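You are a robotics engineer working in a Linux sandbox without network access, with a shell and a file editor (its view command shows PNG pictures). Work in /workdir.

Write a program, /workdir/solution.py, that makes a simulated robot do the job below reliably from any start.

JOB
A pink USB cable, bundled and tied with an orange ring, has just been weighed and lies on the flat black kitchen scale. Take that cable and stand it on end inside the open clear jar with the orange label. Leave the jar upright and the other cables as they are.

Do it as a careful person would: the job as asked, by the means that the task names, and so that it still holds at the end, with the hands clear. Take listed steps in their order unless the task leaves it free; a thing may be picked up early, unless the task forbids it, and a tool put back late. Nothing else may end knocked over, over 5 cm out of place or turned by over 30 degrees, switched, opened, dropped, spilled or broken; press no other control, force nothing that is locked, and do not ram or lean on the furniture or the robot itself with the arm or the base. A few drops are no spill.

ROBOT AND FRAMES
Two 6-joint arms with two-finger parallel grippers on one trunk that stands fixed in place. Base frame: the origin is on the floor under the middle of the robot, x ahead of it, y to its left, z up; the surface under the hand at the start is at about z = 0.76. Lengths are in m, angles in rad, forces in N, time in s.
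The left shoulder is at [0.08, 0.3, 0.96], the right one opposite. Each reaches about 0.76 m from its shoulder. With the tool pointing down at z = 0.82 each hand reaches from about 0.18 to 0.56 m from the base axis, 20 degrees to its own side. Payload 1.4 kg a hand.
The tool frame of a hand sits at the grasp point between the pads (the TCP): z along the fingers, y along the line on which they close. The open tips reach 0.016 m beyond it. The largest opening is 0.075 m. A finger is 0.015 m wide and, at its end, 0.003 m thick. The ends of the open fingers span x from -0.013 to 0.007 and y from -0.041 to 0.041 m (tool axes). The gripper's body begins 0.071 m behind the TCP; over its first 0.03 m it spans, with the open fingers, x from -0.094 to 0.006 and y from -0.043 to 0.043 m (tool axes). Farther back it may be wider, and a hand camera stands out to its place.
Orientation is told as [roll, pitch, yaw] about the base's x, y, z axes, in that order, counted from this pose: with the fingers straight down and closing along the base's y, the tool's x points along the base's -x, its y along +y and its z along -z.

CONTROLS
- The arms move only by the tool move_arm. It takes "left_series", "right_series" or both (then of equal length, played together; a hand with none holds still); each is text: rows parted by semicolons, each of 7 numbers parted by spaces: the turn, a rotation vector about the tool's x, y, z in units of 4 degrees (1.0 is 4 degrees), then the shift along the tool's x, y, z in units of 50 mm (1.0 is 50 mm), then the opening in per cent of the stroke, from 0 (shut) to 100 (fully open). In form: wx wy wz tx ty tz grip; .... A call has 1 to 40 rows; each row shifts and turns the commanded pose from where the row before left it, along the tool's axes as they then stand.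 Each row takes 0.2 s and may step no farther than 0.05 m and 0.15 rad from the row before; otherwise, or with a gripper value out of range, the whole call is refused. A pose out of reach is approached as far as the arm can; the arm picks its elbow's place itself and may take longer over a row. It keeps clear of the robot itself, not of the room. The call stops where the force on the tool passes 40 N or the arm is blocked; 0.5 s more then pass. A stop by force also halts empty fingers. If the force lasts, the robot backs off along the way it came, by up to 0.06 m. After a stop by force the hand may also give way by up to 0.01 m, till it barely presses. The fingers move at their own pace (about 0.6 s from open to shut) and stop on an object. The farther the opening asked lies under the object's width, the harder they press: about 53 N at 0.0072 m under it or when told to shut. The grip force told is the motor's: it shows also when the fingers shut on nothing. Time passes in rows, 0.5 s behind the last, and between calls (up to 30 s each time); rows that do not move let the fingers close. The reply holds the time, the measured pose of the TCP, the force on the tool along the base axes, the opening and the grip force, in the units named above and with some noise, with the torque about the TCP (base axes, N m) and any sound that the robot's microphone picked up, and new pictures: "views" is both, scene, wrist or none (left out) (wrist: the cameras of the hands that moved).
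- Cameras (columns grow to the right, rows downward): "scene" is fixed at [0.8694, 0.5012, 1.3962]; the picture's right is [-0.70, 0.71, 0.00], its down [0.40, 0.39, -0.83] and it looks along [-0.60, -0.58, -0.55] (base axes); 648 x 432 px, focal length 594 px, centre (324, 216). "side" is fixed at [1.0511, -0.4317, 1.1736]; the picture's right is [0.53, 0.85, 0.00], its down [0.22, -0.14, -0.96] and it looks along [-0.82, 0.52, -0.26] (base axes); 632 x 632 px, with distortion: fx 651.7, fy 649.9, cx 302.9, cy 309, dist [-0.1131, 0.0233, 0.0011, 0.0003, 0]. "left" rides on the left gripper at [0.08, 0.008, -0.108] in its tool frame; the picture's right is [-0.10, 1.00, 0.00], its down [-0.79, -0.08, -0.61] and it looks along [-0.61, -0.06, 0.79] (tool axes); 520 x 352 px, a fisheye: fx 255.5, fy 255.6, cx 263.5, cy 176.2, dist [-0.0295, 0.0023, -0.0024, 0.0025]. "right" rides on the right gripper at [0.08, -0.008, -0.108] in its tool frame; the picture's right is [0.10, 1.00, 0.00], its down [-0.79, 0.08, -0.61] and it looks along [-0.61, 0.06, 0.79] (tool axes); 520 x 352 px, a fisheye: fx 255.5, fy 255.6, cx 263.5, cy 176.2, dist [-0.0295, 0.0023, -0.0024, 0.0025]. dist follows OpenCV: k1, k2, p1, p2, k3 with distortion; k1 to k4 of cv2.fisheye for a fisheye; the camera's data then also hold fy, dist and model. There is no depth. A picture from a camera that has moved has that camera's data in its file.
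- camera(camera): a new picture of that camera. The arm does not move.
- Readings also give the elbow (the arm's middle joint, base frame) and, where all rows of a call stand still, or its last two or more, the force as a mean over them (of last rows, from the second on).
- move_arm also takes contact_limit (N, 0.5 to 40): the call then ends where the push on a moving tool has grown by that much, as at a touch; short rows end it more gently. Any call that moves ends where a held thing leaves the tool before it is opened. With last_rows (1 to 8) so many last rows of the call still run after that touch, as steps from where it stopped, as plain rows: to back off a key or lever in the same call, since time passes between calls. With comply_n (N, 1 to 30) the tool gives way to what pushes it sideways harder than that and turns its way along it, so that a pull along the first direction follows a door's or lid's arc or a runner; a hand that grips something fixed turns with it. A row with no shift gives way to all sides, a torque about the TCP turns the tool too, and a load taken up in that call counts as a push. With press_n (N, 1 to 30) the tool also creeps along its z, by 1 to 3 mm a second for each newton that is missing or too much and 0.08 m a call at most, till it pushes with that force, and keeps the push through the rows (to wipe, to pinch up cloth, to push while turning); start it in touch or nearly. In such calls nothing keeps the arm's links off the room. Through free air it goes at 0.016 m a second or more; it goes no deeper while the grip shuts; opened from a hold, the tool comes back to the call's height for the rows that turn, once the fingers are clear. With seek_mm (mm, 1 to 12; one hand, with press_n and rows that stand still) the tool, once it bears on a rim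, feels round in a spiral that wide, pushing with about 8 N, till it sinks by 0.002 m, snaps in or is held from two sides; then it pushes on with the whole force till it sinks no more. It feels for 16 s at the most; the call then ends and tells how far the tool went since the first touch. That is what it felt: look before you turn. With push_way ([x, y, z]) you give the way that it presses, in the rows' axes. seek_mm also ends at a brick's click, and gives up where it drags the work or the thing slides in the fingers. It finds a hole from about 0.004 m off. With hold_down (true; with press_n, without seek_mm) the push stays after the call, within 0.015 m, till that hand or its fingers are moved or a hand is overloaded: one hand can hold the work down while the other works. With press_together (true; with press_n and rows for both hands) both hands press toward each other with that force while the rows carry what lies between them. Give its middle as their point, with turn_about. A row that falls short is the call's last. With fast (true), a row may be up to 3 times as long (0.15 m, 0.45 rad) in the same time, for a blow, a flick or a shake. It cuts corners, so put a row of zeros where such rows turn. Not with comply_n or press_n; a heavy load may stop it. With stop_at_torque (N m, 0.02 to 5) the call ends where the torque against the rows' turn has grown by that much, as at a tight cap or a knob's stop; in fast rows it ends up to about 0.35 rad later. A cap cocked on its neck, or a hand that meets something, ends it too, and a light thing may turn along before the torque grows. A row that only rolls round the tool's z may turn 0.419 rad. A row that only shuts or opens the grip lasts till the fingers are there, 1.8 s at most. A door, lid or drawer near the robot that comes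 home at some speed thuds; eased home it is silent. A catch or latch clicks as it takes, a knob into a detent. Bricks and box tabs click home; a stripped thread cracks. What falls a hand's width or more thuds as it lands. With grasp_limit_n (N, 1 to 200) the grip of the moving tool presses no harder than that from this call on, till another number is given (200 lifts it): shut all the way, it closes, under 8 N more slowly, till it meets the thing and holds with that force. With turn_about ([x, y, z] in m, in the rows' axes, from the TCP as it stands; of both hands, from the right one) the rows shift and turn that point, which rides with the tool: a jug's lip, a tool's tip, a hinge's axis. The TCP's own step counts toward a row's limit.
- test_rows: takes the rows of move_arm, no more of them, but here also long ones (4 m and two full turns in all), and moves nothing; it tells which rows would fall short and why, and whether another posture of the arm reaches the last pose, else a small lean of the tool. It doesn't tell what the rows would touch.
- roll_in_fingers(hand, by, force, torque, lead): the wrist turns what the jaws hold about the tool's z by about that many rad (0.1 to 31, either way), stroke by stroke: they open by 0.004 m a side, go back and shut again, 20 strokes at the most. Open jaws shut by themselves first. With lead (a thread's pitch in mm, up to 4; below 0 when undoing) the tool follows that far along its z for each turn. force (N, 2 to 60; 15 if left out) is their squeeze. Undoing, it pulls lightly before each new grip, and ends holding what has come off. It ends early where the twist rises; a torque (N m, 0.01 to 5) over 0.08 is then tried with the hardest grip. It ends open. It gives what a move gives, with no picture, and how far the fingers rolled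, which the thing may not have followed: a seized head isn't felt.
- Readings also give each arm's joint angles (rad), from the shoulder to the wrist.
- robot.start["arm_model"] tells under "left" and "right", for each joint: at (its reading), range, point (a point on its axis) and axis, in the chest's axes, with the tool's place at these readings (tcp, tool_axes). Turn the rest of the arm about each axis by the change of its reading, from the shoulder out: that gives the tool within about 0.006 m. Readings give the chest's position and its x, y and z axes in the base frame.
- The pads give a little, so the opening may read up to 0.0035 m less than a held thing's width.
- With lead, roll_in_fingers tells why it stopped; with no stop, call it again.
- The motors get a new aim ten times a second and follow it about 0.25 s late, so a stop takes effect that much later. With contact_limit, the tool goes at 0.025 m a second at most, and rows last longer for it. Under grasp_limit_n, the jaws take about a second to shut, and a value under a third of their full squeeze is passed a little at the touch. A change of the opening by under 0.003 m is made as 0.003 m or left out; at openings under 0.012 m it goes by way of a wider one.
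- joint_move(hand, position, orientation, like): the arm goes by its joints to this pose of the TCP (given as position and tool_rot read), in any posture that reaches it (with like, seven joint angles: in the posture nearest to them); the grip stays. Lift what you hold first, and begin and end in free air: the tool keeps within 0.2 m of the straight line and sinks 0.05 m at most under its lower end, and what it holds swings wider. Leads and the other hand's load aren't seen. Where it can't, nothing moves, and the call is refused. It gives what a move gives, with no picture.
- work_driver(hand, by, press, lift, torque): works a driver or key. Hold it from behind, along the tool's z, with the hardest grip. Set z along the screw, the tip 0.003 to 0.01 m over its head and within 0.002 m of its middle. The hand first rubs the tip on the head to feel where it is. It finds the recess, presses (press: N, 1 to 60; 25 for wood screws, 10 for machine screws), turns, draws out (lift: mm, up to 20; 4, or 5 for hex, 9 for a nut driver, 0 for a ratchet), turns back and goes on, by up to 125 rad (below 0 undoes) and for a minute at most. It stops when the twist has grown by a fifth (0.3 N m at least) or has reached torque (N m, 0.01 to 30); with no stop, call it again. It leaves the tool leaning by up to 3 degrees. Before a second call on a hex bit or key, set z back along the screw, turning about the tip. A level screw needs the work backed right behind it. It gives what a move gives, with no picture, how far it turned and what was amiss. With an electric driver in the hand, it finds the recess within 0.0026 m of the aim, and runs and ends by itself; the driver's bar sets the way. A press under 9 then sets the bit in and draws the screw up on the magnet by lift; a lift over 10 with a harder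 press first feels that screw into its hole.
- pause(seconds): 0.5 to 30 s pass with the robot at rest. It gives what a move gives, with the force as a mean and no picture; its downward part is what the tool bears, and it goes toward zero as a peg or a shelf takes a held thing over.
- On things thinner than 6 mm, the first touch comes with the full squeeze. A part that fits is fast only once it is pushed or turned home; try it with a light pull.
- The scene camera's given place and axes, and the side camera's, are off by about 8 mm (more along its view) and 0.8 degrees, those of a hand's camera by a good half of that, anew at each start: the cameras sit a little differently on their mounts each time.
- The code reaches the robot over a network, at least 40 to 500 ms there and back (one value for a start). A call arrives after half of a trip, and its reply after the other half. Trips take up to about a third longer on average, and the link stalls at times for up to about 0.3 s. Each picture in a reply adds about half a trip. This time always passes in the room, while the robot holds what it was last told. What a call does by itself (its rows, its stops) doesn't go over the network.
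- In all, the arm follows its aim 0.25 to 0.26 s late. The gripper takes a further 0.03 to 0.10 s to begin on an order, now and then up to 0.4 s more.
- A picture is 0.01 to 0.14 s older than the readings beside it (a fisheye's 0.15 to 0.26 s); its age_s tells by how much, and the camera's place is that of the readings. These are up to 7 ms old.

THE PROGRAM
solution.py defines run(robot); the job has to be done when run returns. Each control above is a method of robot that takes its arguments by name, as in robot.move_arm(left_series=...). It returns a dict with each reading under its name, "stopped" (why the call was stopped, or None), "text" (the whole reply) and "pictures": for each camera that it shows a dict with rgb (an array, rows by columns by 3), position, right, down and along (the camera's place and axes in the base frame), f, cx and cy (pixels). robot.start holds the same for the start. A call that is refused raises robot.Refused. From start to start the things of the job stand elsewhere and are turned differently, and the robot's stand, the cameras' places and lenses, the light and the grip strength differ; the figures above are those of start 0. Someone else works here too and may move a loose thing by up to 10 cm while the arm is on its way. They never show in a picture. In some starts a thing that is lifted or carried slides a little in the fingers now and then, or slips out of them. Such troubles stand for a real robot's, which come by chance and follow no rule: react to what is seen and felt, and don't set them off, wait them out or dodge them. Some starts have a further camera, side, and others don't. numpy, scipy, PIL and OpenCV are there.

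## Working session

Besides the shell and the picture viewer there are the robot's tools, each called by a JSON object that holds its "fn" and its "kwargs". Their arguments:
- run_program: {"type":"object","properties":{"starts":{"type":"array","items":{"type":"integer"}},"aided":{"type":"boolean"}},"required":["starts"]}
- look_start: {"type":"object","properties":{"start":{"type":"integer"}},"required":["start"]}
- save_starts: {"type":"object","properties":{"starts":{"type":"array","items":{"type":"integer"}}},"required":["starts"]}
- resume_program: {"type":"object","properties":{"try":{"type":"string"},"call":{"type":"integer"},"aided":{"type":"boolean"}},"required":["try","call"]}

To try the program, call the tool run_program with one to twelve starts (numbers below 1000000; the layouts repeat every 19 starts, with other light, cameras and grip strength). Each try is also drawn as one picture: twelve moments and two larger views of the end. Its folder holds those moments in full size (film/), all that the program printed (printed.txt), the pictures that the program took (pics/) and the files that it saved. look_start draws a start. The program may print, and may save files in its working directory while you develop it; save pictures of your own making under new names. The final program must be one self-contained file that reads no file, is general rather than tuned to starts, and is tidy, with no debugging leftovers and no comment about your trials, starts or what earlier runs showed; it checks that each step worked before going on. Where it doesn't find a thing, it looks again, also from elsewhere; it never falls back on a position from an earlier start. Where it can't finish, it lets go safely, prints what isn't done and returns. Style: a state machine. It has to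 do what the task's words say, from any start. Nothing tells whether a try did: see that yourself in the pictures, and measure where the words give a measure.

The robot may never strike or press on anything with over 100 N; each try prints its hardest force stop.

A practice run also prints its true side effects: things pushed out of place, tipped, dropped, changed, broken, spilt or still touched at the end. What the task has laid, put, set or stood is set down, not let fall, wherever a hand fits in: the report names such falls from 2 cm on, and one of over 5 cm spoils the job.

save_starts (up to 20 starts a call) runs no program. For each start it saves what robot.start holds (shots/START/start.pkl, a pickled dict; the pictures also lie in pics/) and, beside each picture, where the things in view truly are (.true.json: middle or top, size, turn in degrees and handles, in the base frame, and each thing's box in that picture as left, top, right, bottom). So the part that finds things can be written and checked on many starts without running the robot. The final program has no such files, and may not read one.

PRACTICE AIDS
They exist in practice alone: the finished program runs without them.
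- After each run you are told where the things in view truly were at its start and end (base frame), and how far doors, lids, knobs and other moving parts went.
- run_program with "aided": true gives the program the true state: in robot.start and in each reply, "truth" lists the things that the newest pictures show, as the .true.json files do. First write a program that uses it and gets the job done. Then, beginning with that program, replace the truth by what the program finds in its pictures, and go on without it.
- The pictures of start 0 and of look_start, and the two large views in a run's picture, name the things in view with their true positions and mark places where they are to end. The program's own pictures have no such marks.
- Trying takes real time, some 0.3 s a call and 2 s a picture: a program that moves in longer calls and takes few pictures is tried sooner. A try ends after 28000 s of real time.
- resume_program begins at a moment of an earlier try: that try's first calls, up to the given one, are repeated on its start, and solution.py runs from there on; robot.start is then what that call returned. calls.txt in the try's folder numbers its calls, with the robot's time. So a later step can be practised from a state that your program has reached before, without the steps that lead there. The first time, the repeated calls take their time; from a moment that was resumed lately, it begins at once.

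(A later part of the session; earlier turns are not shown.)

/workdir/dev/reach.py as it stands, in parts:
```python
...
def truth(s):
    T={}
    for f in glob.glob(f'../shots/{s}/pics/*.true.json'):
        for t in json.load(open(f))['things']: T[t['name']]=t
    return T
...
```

```bash
cd /workdir/dev && cat kin.py cam.py base.py mk.sh e3.py t1.py show.py mont.py reach.py
```

```text
import numpy as np, pickle
from scipy.spatial.transform import Rotation as Rot
def rv(v): return Rot.from_rotvec(v).as_matrix()
def logr(R): return Rot.from_matrix(R).as_rotvec()
class Kin:
    def __init__(s,start,side):
        m=start['arm_model'][side]
        s.idx=[i for i,a in enumerate(m['axis']) if np.linalg.norm(a)>0.5]
        C=np.array(start['chest axes']).T; c=np.array(start['chest position'])
        s.q0=np.array(m['at'])[s.idx]; r=np.array(m['range'])[s.idx]; s.lo,s.hi=r[:,0],r[:,1]
        s.pt=np.array(m['point'])[s.idx]@C.T+c
        a=np.array(m['axis'])[s.idx]@C.T; s.ax=a/np.linalg.norm(a,axis=1)[:,None]
        s.p0=C@np.array(m['tcp'])+c; s.R0=Rot.from_matrix(C@np.array(m['tool_axes']).T).as_matrix()
    def fk(s,q):
        R=np.eye(3);t=np.zeros(3);P=[];A=[]
        for i in range(6):
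            P.append(R@s.pt[i]+t);A.append(R@s.ax[i])
            x,y,z=s.ax[i];K=np.array([[0,-z,y],[z,0,-x],[-y,x,0]]);d=q[i]-s.q0[i]
            Ri=np.eye(3)+np.sin(d)*K+(1-np.cos(d))*K@K
            t=R@(s.pt[i]-Ri@s.pt[i])+t;R=R@Ri
        return R@s.p0+t,R@s.R0,np.array(P),np.array(A)
    def ik(s,p,R,q=None,n=60,margin=0.03):
        q=s.q0.copy() if q is None else q.copy()
        for _ in range(n):
            pc,Rc,P,A=s.fk(q)
            e=np.r_[p-pc,0.2*logr(R@Rc.T)]
            if np.linalg.norm(e)<2e-4: break
            J=np.vstack([np.cross(A,pc-P).T,0.2*A.T])
            dq=J.T@np.linalg.solve(J@J.T+2e-4*np.eye(6),e)
            dq*=min(1,0.4/np.abs(dq).max())
            q=np.clip(q+dq,s.lo+margin,s.hi-margin)
        return q,np.linalg.norm(e)
def pitched(az,th):
    "tool pointing toward azimuth az, th from straight down; camera side is the underside when th>0"
    F=np.array([np.cos(az),np.sin(az),0]);Z=np.array([0,0,1.])
    z=np.sin(th)*F-np.cos(th)*Z;x=-np.cos(th)*F-np.sin(th)*Z
    return np.c_[x,np.cross(z,x),z]
import numpy as np, cv2
class Cam:
    def __init__(s,pic):
        s.rgb=pic['rgb'];s.p=np.array(pic['position'],float)
        u,_,vt=np.linalg.svd(np.c_[pic['right'],pic['down'],pic['along']]);s.R=u@vt
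        s.f=np.array([pic['f'],pic.get('fy',pic['f'])]);s.c=np.array([pic['cx'],pic['cy']])
        s.fish=pic.get('model')=='fisheye';s.d=np.array(pic.get('dist',[0]*5),float)
    def project(s,P):
        Q=(np.asarray(P,float)-s.p)@s.R
        if s.fish:
            r=np.hypot(Q[...,0],Q[...,1])+1e-12;t=np.arctan2(r,Q[...,2]);t2=t*t;k=s.d
            xy=Q[...,:2]*(t*(1+t2*(k[0]+t2*(k[1]+t2*(k[2]+t2*k[3]))))/r)[...,None]
        else:
            z=np.maximum(Q[...,2],1e-3);x,y=Q[...,0]/z,Q[...,1]/z;r2=np.minimum(x*x+y*y,2);k1,k2,p1,p2,k3=s.d
            g=1+r2*(k1+r2*(k2+r2*k3));xy=np.stack([x*g+2*p1*x*y+p2*(r2+2*x*x),y*g+p1*(r2+2*y*y)+2*p2*x*y],-1)
        return xy*s.f+s.c
    def rays(s,uv):
        m=(np.asarray(uv,float)-s.c)/s.f
        if s.fish:
            r=np.hypot(m[...,0],m[...,1])+1e-12;t=r.copy();k=s.d
            for _ in range(8):
                t2=t*t;t=r/(1+t2*(k[0]+t2*(k[1]+t2*(k[2]+t2*k[3]))))
            v=np.concatenate([m*(np.sin(t)/r)[...,None],np.cos(t)[...,None]],-1)
        else:
            x,y=m[...,0],m[...,1];k1,k2,p1,p2,k3=s.d
            for _ in range(8):
                r2=x*x+y*y;g=1+r2*(k1+r2*(k2+r2*k3));x,y=(m[...,0]-2*p1*x*y-p2*(r2+2*x*x))/g,(m[...,1]-p1*(r2+2*y*y)-2*p2*x*y)/g
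            v=np.stack([x,y,np.ones_like(x)],-1);v/=np.linalg.norm(v,axis=-1,keepdims=True)
        return v@s.R.T
    def on_plane(s,uv,z):
        v=s.rays(uv);return s.p+v*((z-s.p[2])/v[...,2])[...,None]
def circle(c,r,z,n=60):
    a=np.linspace(0,2*np.pi,n,endpoint=False);return np.c_[c[0]+r*np.cos(a),c[1]+r*np.sin(a),np.full(n,z)]
import pickle, cv2
LOG=[]
def rot_of(rpy):
    return Rot.from_euler('xyz',rpy).as_matrix()@np.diag([-1.,1,-1])
class Arm:
    def __init__(s,robot,side):
        s.r=robot;s.side=side;s.k=Kin(robot.start if 'arm_model' in robot.start else pickle.load(open('/workdir/shots/0/start.pkl','rb')),side);s.upd(robot.start)
        s.cp,s.cR=s.p.copy(),s.R.copy();s.grip=100
    def upd(s,o):
        s.o=o;s.p=np.array(o[s.side+'_position']);s.R=rot_of(o[s.side+'_tool_rot']);s.q=np.array(o[s.side+'_joint angles'])[s.k.idx]
    def rows(s,p,R,grip,step=0.03,turn=0.12):
        w=logr(s.cR.T@R);n=max(1,int(np.ceil(max(np.linalg.norm(p-s.cp)/step,np.linalg.norm(w)/turn))))
        out=[];Rc=s.cR
        for i in range(n):
            t=Rc.T@(p-s.cp)/n;out.append(' '.join('%.5f'%v for v in [*(w/n/np.radians(4)),*(t/0.05),grip]));Rc=Rc@rv(w/n)
        return out
    def go(s,p=None,R=None,grip=None,step=0.03,still=0,tag='',**kw):
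        p=s.cp if p is None else np.array(p,float);R=s.cR if R is None else R
        if grip is not None: s.grip=grip
        rows=s.rows(p,R,s.grip,step)+['0 0 0 0 0 0 %g'%s.grip]*still
        for i in range(0,len(rows),40):
            o=s.r.move_arm(**{s.side+'_series':';'.join(rows[i:i+40])},**{'views':'none',**kw})
        s.cp,s.cR=p,R;s.upd(o)
        print(f"{tag} {s.side} t={o['time']} cmd {np.round(p,4)} err mm {np.round((s.p-p)*1000,1)} rot deg {np.round(np.degrees(logr(s.R@R.T)),1)} F {o[s.side+'_force']} gap {o[s.side+'_finger_gap']} {o[s.side+'_finger_force']} q {np.round(np.degrees(s.q))} stop {o['stopped']}")
        return o
def snap(robot,cam,tag):
    o=robot.camera(camera=cam);LOG.append((tag,cam,o));pickle.dump(LOG,open('log.pkl','wb'));return o
def things(o):
    t=o['truth'];t=t['things'] if isinstance(t,dict) else t
    return {x['name']:x for x in t}
d=np.radians
def cab(o):
    t=things(o);c=t.get('pink tied USB cable');j=t.get('clear cable jar')
    return (c and {k:c[k] for k in ('centre','size','yaw','tilt','foot_top_z')}, j and (j['centre'],j['tilt']))
def settle(A,p,R,n=3,tol=0.002):
    for i in range(n):
        e=p-A.p;w=logr(R@A.R.T)
        if np.linalg.norm(e)<tol: break
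        A.go(A.cp+e,rv(w)@A.cR,tag='  settle')
def left_of(p,R,beta,s=1,off=(0.038,0,0.01)):
    z=-np.cos(beta)*R[:,0]+s*np.sin(beta)*R[:,1];x=-np.sin(beta)*R[:,0]-s*np.cos(beta)*R[:,1]
    return p+R@np.array(off),np.c_[x,np.cross(z,x),z]
def ring(C):
    f=C.rgb.astype(float)+5;r,g,b=f[...,0],f[...,1],f[...,2]
    pink=((r>1.1*g)&(b>1.03*g)&(r>90)).astype(np.uint8)
    pink=cv2.morphologyEx(pink,cv2.MORPH_OPEN,np.ones((2,2),np.uint8))
    m=((r>1.4*g)&(g>1.15*b)&(r>90)&(cv2.dilate(pink,np.ones((11,11),np.uint8))>0)).astype(np.uint8)
    n,l,st,ce=cv2.connectedComponentsWithStats(m);i=1+np.argmax(st[1:,4]);return ce[i]
#!/bin/bash
cd /workdir/dev; cat kin.py cam.py base.py $1 > ../solution.py
def run(robot):
    print(robot.start.keys())
    L=Arm(robot,'left');L.grip=0
    j=np.array([0.534,0.206])
    for z in (0.97,0.92,0.885):
        o=snap(robot,'side','d');c=np.array(cab(o)[0]['centre']);print(cab(o))
        L.go([*(L.cp[:2]+j-c[:2]),z])
    o=snap(robot,'side','low');print(cab(o));snap(robot,'left','low')
    c=np.array(cab(o)[0]['centre']);L.go([*(L.cp[:2]+j-c[:2]),L.cp[2]-0.005])
    for i in range(14):
        L.go(L.cp-[0,0,0.004],still=2);print(L.p[2],L.o['left_mean force'],cab(snap(robot,'side','step')))
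        if i>3 and L.p[2]-L.cp[2]>0.02: break
    snap(robot,'left','down');snap(robot,'side','down')
    L.go(L.cp+[0,0,0.012]);print(cab(snap(robot,'side','relax')))
    L.go(grip=28,still=2);print(cab(snap(robot,'side','open')));snap(robot,'left','open')
    L.go(L.cp+[0,0,0.1],step=0.01);print(cab(snap(robot,'side','out')));snap(robot,'left','out')
    robot.pause(seconds=3);print(cab(snap(robot,'side','end')))
import pickle,time,sys
exec(open('p0_head.py').read()+open('p1_see.py').read())
from reach import truth
np.set_printoptions(precision=3,suppress=True,linewidth=170)
mid=WORK_AREA.mean(0);span=(WORK_AREA[1]-WORK_AREA[0])/2
rows=[];t0=time.time()
for s in range(59):
    st=pickle.load(open(f'../shots/{s}/start.pkl','rb'));T=truth(s);c=np.array(T['pink tied USB cable']['centre']);j=np.array(T['clear cable jar']['centre'])
    for k in ('scene','side'):
        V=View(st['pictures'][k]);B=lying_cables(V,np.r_[mid,0.787],span,0.003)
        ce=np.linalg.norm(B[0].ring[:2]-c[:2]) if B else 9;cs=B[0].score if B else 0;c2=B[1].score if len(B)>1 else 0
        f=find_jar(V,np.r_[mid,0.896],span)
        if f:
            P,js=f;p=V.position+(P[:3,3]-V.position)*(0.896-V.position[2])/(P[2,3]-V.position[2]);je=np.linalg.norm(p[:2]-j[:2]);ls=label_share(V,P[None])[0]
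        else: js,je,ls=0,9,0
        rows.append([s,k=='side',cs,ce,c2,js,je,ls])
R=np.array(rows);print((time.time()-t0)/len(R))
print('cable ok',np.percentile(R[R[:,3]<0.04][:,2:5],[0,5,50,95,100],axis=0));print('cable bad',R[R[:,3]>=0.04][:,:5])
print('jar ok',np.percentile(R[R[:,6]<0.04][:,5:],[0,5,50,95,100],axis=0));print('jar bad',R[R[:,6]>=0.04][:,[0,1,5,6,7]])
import sys,pickle;from mont import mont
R,cols,w=sys.argv[1],int(sys.argv[2]),int(sys.argv[3])
L=pickle.load(open(R+'/log.pkl','rb'));sel=sys.argv[4:]
ims=[]
for tag,c,o in L:
    if not sel or f'{tag}:{c}' in sel or tag in sel:
        im=o['pictures'][c]['rgb'][:,:,::-1].copy()
        if c=='side': im=im[150:578]
        import cv2;cv2.putText(im,f'{tag}:{c}',(3,15),0,0.5,(0,255,255),1);ims.append(im)
mont(ims,'/workdir/v/a.png',cols,w)
import sys,cv2,numpy as np
def mont(ims,out,cols=3,w=None,gamma=0.75):
    ims=[cv2.imread(i) if isinstance(i,str) else i for i in ims]
    w=w or ims[0].shape[1]
    ims=[cv2.resize(i,(w,int(i.shape[0]*w/i.shape[1])),interpolation=cv2.INTER_CUBIC if w>i.shape[1] else cv2.INTER_AREA) for i in ims]
    rows=[]
    for r in range(0,len(ims),cols):
        row=ims[r:r+cols];h=max(i.shape[0] for i in row)
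        row=[np.vstack([i,np.zeros((h-i.shape[0],w,3),np.uint8)]) for i in row]
        while len(row)<cols: row.append(np.zeros((h,w,3),np.uint8))
        rows.append(np.hstack(row))
    cv2.imwrite(out,(255*(np.vstack(rows)/255.)**gamma).astype(np.uint8))
if __name__=='__main__':
    mont(sys.argv[3:],'/workdir/v/a.png',int(sys.argv[1]),int(sys.argv[2]))
from kin import *
import json,glob
def truth(s):
    T={}
    for f in glob.glob(f'../shots/{s}/pics/*.true.json'):
        for t in json.load(open(f))['things']: T[t['name']]=t
    return T
if __name__=='__main__':
  st=pickle.load(open('../shots/0/start.pkl','rb'))
  K={a:Kin(st,a) for a in('left','right')}
  d=np.radians
  for s in range(19):
    T=truth(s);c=np.array(T['pink tied USB cable']['centre']);j=np.array(T['clear cable jar']['centre'])
    out=f'{s:2d} c={c[:2]} j={j[:2]} '
    for a,sg in(('right',-1),('left',1)):
        k=K[a];b=k.pt[0]
        g=c+[0,sg*0.04,0.005]
        e1=k.ik(g,pitched(sg*np.pi/2,d(-33)))[1]
        az=np.arctan2(j[1]-b[1],j[0]-b[0])
        def minth(z):
            for th in range(0,91,5):
                if k.ik(np.array([j[0],j[1],z]),pitched(az,d(th)))[1]<1e-3: return th
        out+=f'| {a} grasp err {e1:.3f} D={np.hypot(*(j-b)[:2]):.3f} minth low {minth(0.87)} high {minth(1.015)} '
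    print(out)
```

```bash
cd /workdir/dev && cat e2.py && ls ../runs ../runs/003_start0 && cat ../runs/003_start0/printed.txt | cut -c1-220 | head -70 && python3 -c "
import pickle,json
st=pickle.load(open('../shots/0/start.pkl','rb'))
print(st.keys());print(st['arm_model'])
from reach import truth
import numpy as np
for s in range(19):
    T=truth(s);print(s,T['pink tied USB cable']['centre'],T['clear cable jar']['centre'],T['kitchen scale']['centre'])
"; nproc
```

```text
def run(robot):
    T=things(robot.start);c=np.array(T['pink tied USB cable']['centre']);j=np.array(T['clear cable jar']['centre'])
    A,L=Arm(robot,'right'),Arm(robot,'left')
    Rg=pitched(-np.pi/2,d(-5))
    A.go(A.cp+[0,0,0.04])
    A.go([c[0],c[1],0.90],Rg)
    A.go([c[0],c[1],0.82],grip=75);settle(A,np.array([c[0],c[1],0.825]),Rg)
    C=Cam(snap(robot,'right','pre')['pictures']['right']);g=C.on_plane(ring(C),0.79);print('ring',g)
    settle(A,np.array([g[0],g[1],0.815]),Rg,tol=0.001)
    A.go(still=8,press_n=2,tag='press');print(A.o['text'].split('left_position')[0],A.o['text'][-500:])
    print(cab(snap(robot,'right','down')));snap(robot,'side','down')
    A.cp=A.p.copy()
    A.go(A.cp+[0,0,0.003]);A.go(A.cp+[0,0,0.003])
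    A.go(grip=0,still=3,tag='close');print(cab(snap(robot,'right','closed')))
    A.go(A.cp+[0,0,0.05]);print(cab(snap(robot,'right','lifted')));print(cab(snap(robot,'side','lifted')))
    ph=np.array([0.48,-0.1,1.0]);Rh=pitched(d(60),d(45))@rv([0,0,d(120)])
    A.go(ph,Rh);settle(A,ph,Rh)
    pl,Rl=left_of(A.p,A.R,d(25))
    L.go(L.cp+[-0.05,0,0.13]);L.go(pl-0.1*Rl[:,2]+[0,0.1,0.03],Rl,grip=60)
    L.go(pl-0.07*Rl[:,2]);settle(L,pl-0.07*Rl[:,2],Rl)
    for k in('left','right','side'): print(cab(snap(robot,k,'h0')))
    L.go(pl);settle(L,pl,Rl)
    for k in('left','right','side'): print(cab(snap(robot,k,'h1')))
    L.go(grip=0,still=3,tag='close');A.go(grip=70,still=2,tag='open')
    A.go(A.cp-0.06*A.cR[:,2])
    for k in('left','right','side'): print(cab(snap(robot,k,'h2')))
    az=np.arctan2(j[1]-0.3,j[0]-0.06);Ri=pitched(az,d(25))
    L.go(L.cp-0.05*L.cR[:,2]+[0,0.05,0.03])
    L.go(np.r_[j[:2],1.03],Ri)
    for k in('left','side'): print(cab(snap(robot,k,'top')))
../runs:
002_start0
003_start0
004_start0

../runs/003_start0:
calls.txt
film
film.png
log.pkl
pics
printed.txt
solution.py
 right t=1.1 cmd [ 0.3933 -0.302   0.9245] err mm [-1.4 -0.4 -6.9] rot deg [ 0.   0.7 -0.1] F [1.0, 1.1, -1.7] gap 0.075 0.0 q [-0. 25. 88. 68. 90. -0.] stop None
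 right t=4.8 cmd [ 0.517 -0.149  0.9  ] err mm [-2.2 -3.7  2.6] rot deg [-0.4 -0.   0.1] F [-8.7, -2.4, -1.0] gap 0.075 0.0 q [ 11.  46.  58.  74.  85. 101.] stop None
 right t=6.3 cmd [ 0.517 -0.149  0.82 ] err mm [ 3.3 -1.1  6.7] rot deg [ 0.1 -0.8  0.1] F [1.4, -0.8, 2.5] gap 0.056 0.0 q [ 11.  50.  69.  59.  85. 101.] stop None
  settle right t=7.3 cmd [ 0.5137 -0.1479  0.8183] err mm [ 3.6 -1.4  4.9] rot deg [ 0.1 -1.  -0.2] F [1.9, -0.4, 1.6] gap 0.056 0.1 q [ 11.  50.  70.  59.  85. 102.] stop None
ring [ 0.51810897 -0.15109251  0.79      ]
  settle right t=8.8 cmd [ 0.5145 -0.1497  0.8101] err mm [ 0.2 -0.3  2.8] rot deg [-0.  -0.1 -0.1] F [-8.6, -2.5, 0.8] gap 0.056 0.0 q [ 11.  51.  70.  59.  85. 101.] stop None
  settle right t=9.8 cmd [ 0.5179 -0.1508  0.8122] err mm [-0.8 -0.6  1.6] rot deg [-0.1  0.3  0. ] F [1.0, 0.1, 0.7] gap 0.056 0.1 q [ 11.  51.  70.  58.  85. 101.] stop None
  settle right t=10.9 cmd [ 0.5189 -0.1505  0.8134] err mm [-0.5 -0.3 -1.8] rot deg [0.  0.2 0.1] F [2.0, 0.7, 0.3] gap 0.056 0.1 q [ 11.  51.  71.  57.  85. 101.] stop None
press right t=13.6 cmd [ 0.5189 -0.1505  0.8134] err mm [  2.4   1.7 -20. ] rot deg [ 0.2 -0.8  0.3] F [0.2, -0.7, 1.5] gap 0.056 0.1 q [ 11.  53.  72.  53.  85. 101.] stop None
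time: 13.6
 ht_position: [0.5213, -0.1488, 0.7934]
right_tool_rot: [0.019, 0.092, -1.564]
right_force: [0.2, -0.7, 1.5]
right_mean force: [0.19, -0.04, 2.12]
right_ft_torque: [-0.07, 0.02, -0.01]
right_finger_gap: 0.056
right_finger_force: 0.1
right_joint angles: [0.197, 0.918, 0.0, 1.264, 0.922, 1.484, 1.765]
right_elbow: [0.285, -0.2549, 1.1199]
right joints allow a turn about the tool's z of: [0.175, -3.84]
chest position: [0.0, 0.0, 0.9601]
chest axes: [[1.0, 0.0, 0.0], [0.0, 1.0, 0.0], [0.0, 0.0, 1.0]]
({'centre': [0.517, -0.149, 0.785], 'size': [0.117, 0.038, 0.013], 'yaw': -90.0, 'tilt': 0, 'foot_top_z': [0.778, 0.791]}, ([0.534, 0.206, 0.828], 0))
 right t=15.7 cmd [ 0.5213 -0.1488  0.7964] err mm [-0.4  0.1 -3. ] rot deg [ 0.3 -0.7  0.3] F [2.2, -0.2, 0.0] gap 0.056 0.0 q [ 11.  53.  72.  53.  85. 101.] stop None
 right t=16.7 cmd [ 0.5213 -0.1488  0.7994] err mm [-1.5 -0.2 -6.1] rot deg [ 0.2 -0.5  0.4] F [1.0, -0.4, -0.3] gap 0.056 0.1 q [ 11.  53.  72.  53.  85. 101.] stop None
close right t=18.8 cmd [ 0.5213 -0.1488  0.7994] err mm [-3.  -0.2 -5.9] rot deg [ 0.  0. -0.] F [-3.7, -1.5, -0.7] gap 0.0192 52.5 q [ 11.  53.  72.  54.  85. 101.] stop None
({'centre': [0.517, -0.148, 0.785], 'size': [0.117, 0.038, 0.013], 'yaw': -93.0, 'tilt': 0, 'foot_top_z': [0.778, 0.792]}, ([0.534, 0.206, 0.828], 0))
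 right t=20.5 cmd [ 0.5213 -0.1488  0.8494] err mm [ -3.9  -1.3 -14.1] rot deg [-0.1  1.   0. ] F [6.5, 1.3, -1.8] gap 0.0192 52.9 q [ 11.  50.  67.  63.  85. 101.] stop None
({'centre': [0.515, -0.148, 0.826], 'size': [0.117, 0.038, 0.013], 'yaw': -92.0, 'tilt': 1, 'foot_top_z': [0.819, 0.833]}, ([0.534, 0.206, 0.828], 0))
({'centre': [0.515, -0.148, 0.826], 'size': [0.117, 0.038, 0.013], 'yaw': -92.0, 'tilt': 1, 'foot_top_z': [0.819, 0.833]}, ([0.534, 0.206, 0.828], 0))
 right t=24.2 cmd [ 0.48 -0.1   1.  ] err mm [ -3.2   1.2 -13.1] rot deg [-0.2  0.9 -0.2] F [-3.2, 0.2, -1.6] gap 0.0191 53.0 q [10. 19. 98. 31. 57. 80.] stop None
  settle right t=25.2 cmd [ 0.4832 -0.1012  1.0131] err mm [ -4.    1.1 -14.7] rot deg [-0.4  1.1 -0.2] F [3.4, 0.3, -1.2] gap 0.0191 52.7 q [10. 19. 96. 33. 57. 80.] stop None
 left t=27.0 cmd [0.3482 0.3008 1.0152] err mm [-1.  -0.3 -3.5] rot deg [-0.   0.8  0.1] F [1.2, -0.1, -1.8] gap 0.075 0.2 q [-0. 14. 82. 85. 90. -0.] stop None
 left t=30.5 cmd [0.3778 0.0893 1.041 ] err mm [ 1.7 -0.6  4.1] rot deg [ 0.2 -0.   0.1] F [0.0, 2.0, 4.1] gap 0.045 0.1 q [ 25. -22. 152. -37.  82.  45.] stop None
 left t=32.3 cmd [ 0.4027 -0.0273  1.0091] err mm [-1.1  1.5 -2.8] rot deg [ 0.7  0.1 -0.1] F [-3.3, 4.5, 0.6] gap 0.045 0.1 q [ 43.   5. 140. -51. 100.  45.] stop None
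  settle left t=33.4 cmd [ 0.4039 -0.0287  1.0119] err mm [-0.4  1.4 -2.3] rot deg [ 0.5  0.2 -0.1] F [-2.0, 2.1, 2.0] gap 0.045 0.0 q [ 43.   5. 140. -52. 100.  46.] stop None
({'centre': [0.477, -0.094, 0.999], 'size': [0.117, 0.038, 0.013], 'yaw': -57.0, 'tilt': 42, 'foot_top_z': [0.966, 1.031]}, ([0.534, 0.206, 0.828], 0))
({'centre': [0.477, -0.094, 0.999], 'size': [0.117, 0.038, 0.013], 'yaw': -57.0, 'tilt': 42, 'foot_top_z': [0.966, 1.031]}, ([0.534, 0.206, 0.828], 0))
({'centre': [0.477, -0.094, 0.999], 'size': [0.117, 0.038, 0.013], 'yaw': -57.0, 'tilt': 42, 'foot_top_z': [0.966, 1.031]}, ([0.534, 0.206, 0.828], 0))
 left t=36.3 cmd [ 0.461  -0.0659  1.0047] err mm [-2.2 -0.5  4.7] rot deg [-0.2 -0.6 -0.4] F [-5.3, 2.9, 1.0] gap 0.045 0.0 q [ 42.  19. 124. -50.  98.  46.] stop None
  settle left t=37.3 cmd [ 0.4631 -0.0653  1.    ] err mm [-3.1 -2.1  8.9] rot deg [-1.1 -1.3 -0.5] F [-0.6, 0.4, 0.4] gap 0.045 0.1 q [ 42.  19. 124. -50.  98.  46.] stop None
  settle left t=38.4 cmd [ 0.4641 -0.0638  0.9958] err mm [-3.3 -3.9 12.7] rot deg [-1.8 -1.6 -0.9] F [-2.8, 1.1, 0.1] gap 0.0451 0.5 q [ 41.  19. 123. -50.  98.  46.] stop None
  settle left t=39.5 cmd [ 0.4643 -0.062   0.9921] err mm [-3.4 -5.7 16. ] rot deg [-2.4 -2.  -1.3] F [-3.2, 1.6, 1.7] gap 0.0452 0.4 q [ 41.  19. 123. -50.  98.  46.] stop None
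({'centre': [0.478, -0.094, 0.998], 'size': [0.117, 0.038, 0.013], 'yaw': -57.0, 'tilt': 42, 'foot_top_z': [0.966, 1.031]}, ([0.534, 0.206, 0.828], 0))
({'centre': [0.478, -0.094, 0.998], 'size': [0.117, 0.038, 0.013], 'yaw': -57.0, 'tilt': 42, 'foot_top_z': [0.966, 1.031]}, ([0.534, 0.206, 0.828], 0))
({'centre': [0.478, -0.094, 0.998], 'size': [0.117, 0.038, 0.013], 'yaw': -57.0, 'tilt': 42, 'foot_top_z': [0.966, 1.031]}, ([0.534, 0.206, 0.828], 0))
close left t=42.7 cmd [ 0.4643 -0.062   0.9921] err mm [ -8.  -14.6  26.7] rot deg [-4.1 -3.3 -3.1] F [-3.7, -0.1, 0.9] gap 0.0126 52.9 q [ 42.  19. 123. -51.  96.  46.] stop None
open right t=44.3 cmd [ 0.4832 -0.1012  1.0131] err mm [ -3.3   0.3 -13.7] rot deg [-0.3  1.  -0.3] F [1.9, 1.7, -0.7] gap 0.0529 0.1 q [10. 19. 96. 33. 57. 80.] stop None
 right t=45.6 cmd [ 0.4614 -0.1382  1.0551] err mm [ -2.1   0.4 -13.5] rot deg [-0.1  0.7 -0.3] F [-4.7, 1.8, -4.5] gap 0.0529 0.0 q [ 4. 12. 94. 44. 54. 74.] stop None
({'centre': [0.486, -0.082, 0.978], 'size': [0.117, 0.038, 0.013], 'yaw': -52.0, 'tilt': 45, 'foot_top_z': [0.94, 1.016]}, ([0.534, 0.206, 0.828], 0))
({'centre': [0.486, -0.081, 0.978], 'size': [0.117, 0.038, 0.013], 'yaw': -52.0, 'tilt': 45, 'foot_top_z': [0.94, 1.016]}, ([0.534, 0.206, 0.828], 0))
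({'centre': [0.486, -0.081, 0.978], 'size': [0.117, 0.038, 0.013], 'yaw': -52.0, 'tilt': 45, 'foot_top_z': [0.94, 1.016]}, ([0.534, 0.206, 0.828], 0))
 left t=48.7 cmd [0.4224 0.0148 1.0272] err mm [ 2.5 -0.5 -2.2] rot deg [-0.1  0.1  0.3] F [4.0, -3.8, -1.7] gap 0.0125 52.5 q [ 35.  -0. 139. -42.  93.  45.] stop None
 left t=51.6 cmd [0.534 0.206 1.03 ] err mm [-1.7 -3.  -0.2] rot deg [-0.2 -0.1  0. ] F [-11.3, 2.3, -8.0] gap 0.0124 52.7 q [12. 40. 39. 76. 90.  0.] stop None
({'centre': [0.533, 0.203, 1.004], 'size': [0.117, 0.038, 0.013], 'yaw': -115.0, 'tilt': 88, 'foot_top_z': [0.945, 1.063]}, ([0.534, 0.206, 0.828], 0))
({'centre': [0.533, 0.203, 1.004], 'size': [0.117, 0.038, 0.013], 'yaw': -115.0, 'tilt': 88, 'foot_top_z': [0.945, 1.063]}, ([0.534, 0.206, 0.828], 0))
dict_keys(['stopped', 'text', 'time', 'left_position', 'left_tool_rot', 'left_force', 'left_ft_torque', 'left_finger_gap', 'left_finger_force', 'left_joint angles', 'left_elbow', 'right_position', 'right_tool_rot', 'right_force', 'right_ft_torque', 'right_finger_gap', 'right_finger_force', 'right_joint angles', 'right_elbow', 'chest position', 'chest axes', 'pictures', 'arm_model'])
{'left': {'at': [-0.00489, 0.46513, 0.0, 1.62682, 1.04318, 1.56469, -0.00506], 'range': [[-2.58309, 3.01942], [-1.53589, 2.05949], [0.0, 0.0], [0.03491, 3.05433], [-1.53589, 1.53589], [0.03491, 3.10669], [-2.05949, 2.05949]], 'point': [[0.06, 0.3, -0.0409], [0.08, 0.3001, 0.0], [0.08, 0.3001, 0.0], [0.1984, 0.3006, 0.236], [0.4408, 0.3018, 0.166], [0.4807, 0.302, 0.0923], [0.4415, 0.3016, 0.0567]], 'axis': [[0.0, 0.0, -1.0], [-0.0048, 1.0, 0.0], [0.0, 0.0, 0.0], [-0.0048, 1.0, 0.0], [-0.0048, 1.0, 0.0], [1.0, 0.0048, 0.0064], [-0.0065, 0.0061, 1.0]], 'slides': [False, False, False, False, False, False, False], 'tcp': [0.3983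, 0.3008, -0.0746], 'tool_axes': [[-1.0, 0.0002, -0.0065], [0.0002, 1.0, -0.0061], [0.0065, -0.0061, -1.0]]}, 'right': {'at': [-0.00541, 0.4674, 0.0, 1.63171, 1.05645, 1.57045, -0.00506], 'range': [[-2.58309, 3.01942], [-1.53589, 2.05949], [0.0, 0.0], [0.03491, 3.05433], [-1.53589, 1.53589], [0.03491, 3.10669], [-2.05949, 2.05949]], 'point': [[0.06, -0.3, -0.0409], [0.08, -0.3001, 0.0], [0.08, -0.3001, 0.0], [0.1989, -0.3007, 0.2357], [0.4408, -0.302, 0.164], [0.4792, -0.3022, 0.0895], [0.4392, -0.302, 0.0547]], 'axis': [[0.0, 0.0, 1.0], [0.0054, 1.0, 0.0], [0.0, 0.0, 0.0], [0.0054, 1.0, 0.0], [0.0054, 1.0, 0.0], [-0.9999, 0.0054, 0.0139], [-0.0139, 0.0005, -0.9999]], 'slides': [False, False, False, False, False, False, False], 'tcp': [0.3934, -0.3019, -0.0756], 'tool_axes': [[-0.9999, 0.0004, 0.0139], [0.0004, 1.0, 0.0005], [-0.0139, 0.0005, -0.9999]]}}
0 [0.517, -0.149, 0.785] [0.534, 0.206, 0.828] [0.5, -0.15, 0.769]
1 [0.517, -0.149, 0.785] [0.464, 0.081, 0.828] [0.5, -0.15, 0.769]
2 [0.567, -0.099, 0.785] [0.501, 0.216, 0.828] [0.55, -0.1, 0.769]
3 [0.467, -0.099, 0.785] [0.491, 0.106, 0.828] [0.45, -0.1, 0.769]
4 [0.517, -0.149, 0.785] [0.455, 0.125, 0.828] [0.5, -0.15, 0.769]
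5 [0.517, -0.149, 0.785] [0.485, 0.07, 0.828] [0.5, -0.15, 0.769]
6 [0.517, -0.149, 0.785] [0.529, 0.198, 0.828] [0.5, -0.15, 0.769]
7 [0.517, -0.199, 0.785] [0.429, 0.026, 0.828] [0.5, -0.2, 0.769]
8 [0.517, -0.149, 0.785] [0.46, 0.197, 0.828] [0.5, -0.15, 0.769]
9 [0.567, -0.149, 0.785] [0.562, 0.04, 0.828] [0.55, -0.15, 0.769]
10 [0.567, -0.149, 0.785] [0.527, 0.22, 0.828] [0.55, -0.15, 0.769]
11 [0.567, -0.099, 0.785] [0.554, 0.16, 0.828] [0.55, -0.1, 0.769]
12 [0.517, -0.149, 0.785] [0.526, 0.123, 0.828] [0.5, -0.15, 0.769]
13 [0.517, -0.099, 0.785] [0.487, 0.202, 0.828] [0.5, -0.1, 0.769]
14 [0.567, -0.149, 0.785] [0.492, 0.204, 0.828] [0.55, -0.15, 0.769]
15 [0.517, -0.149, 0.785] [0.462, 0.138, 0.828] [0.5, -0.15, 0.769]
16 [0.517, -0.149, 0.785] [0.426, 0.137, 0.828] [0.5, -0.15, 0.769]
17 [0.467, -0.199, 0.785] [0.449, 0.021, 0.828] [0.45, -0.2, 0.769]
18 [0.467, -0.099, 0.785] [0.437, 0.16, 0.828] [0.45, -0.1, 0.769]
2
```

```bash
cd /workdir/dev && python3 -c "
import pickle
for r in ('002','003','004'):
    L=pickle.load(open(f'../runs/{r}_start0/log.pkl','rb'));print(r,[(t,c) for t,c,o in L])
"; python3 show.py ../runs/003_start0 3 520
```

```text
002 [('above', 'right'), ('mid', 'right'), ('low', 'right'), ('low', 'side'), ('low', 'scene'), ('up', 'right'), ('far', 'left'), ('top', 'left'), ('mid', 'left'), ('low', 'left'), ('low', 'side'), ('low', 'scene')]
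003 [('pre', 'right'), ('down', 'right'), ('down', 'side'), ('closed', 'right'), ('lifted', 'right'), ('lifted', 'side'), ('h0', 'left'), ('h0', 'right'), ('h0', 'side'), ('h1', 'left'), ('h1', 'right'), ('h1', 'side'), ('h2', 'left'), ('h2', 'right'), ('h2', 'side'), ('top', 'left'), ('top', 'side')]
004 [('d', 'side'), ('d', 'side'), ('d', 'side'), ('low', 'side'), ('low', 'left'), ('step', 'side'), ('step', 'side'), ('step', 'side'), ('step', 'side'), ('step', 'side'), ('step', 'side'), ('step', 'side'), ('step', 'side'), ('step', 'side'), ('step', 'side'), ('step', 'side'), ('step', 'side'), ('step', 'side'), ('down', 'left'), ('down', 'side'), ('relax', 'side'), ('open', 'side'), ('open', 'left'), ('out', 'side'), ('out', 'left'), ('end', 'side')]
```

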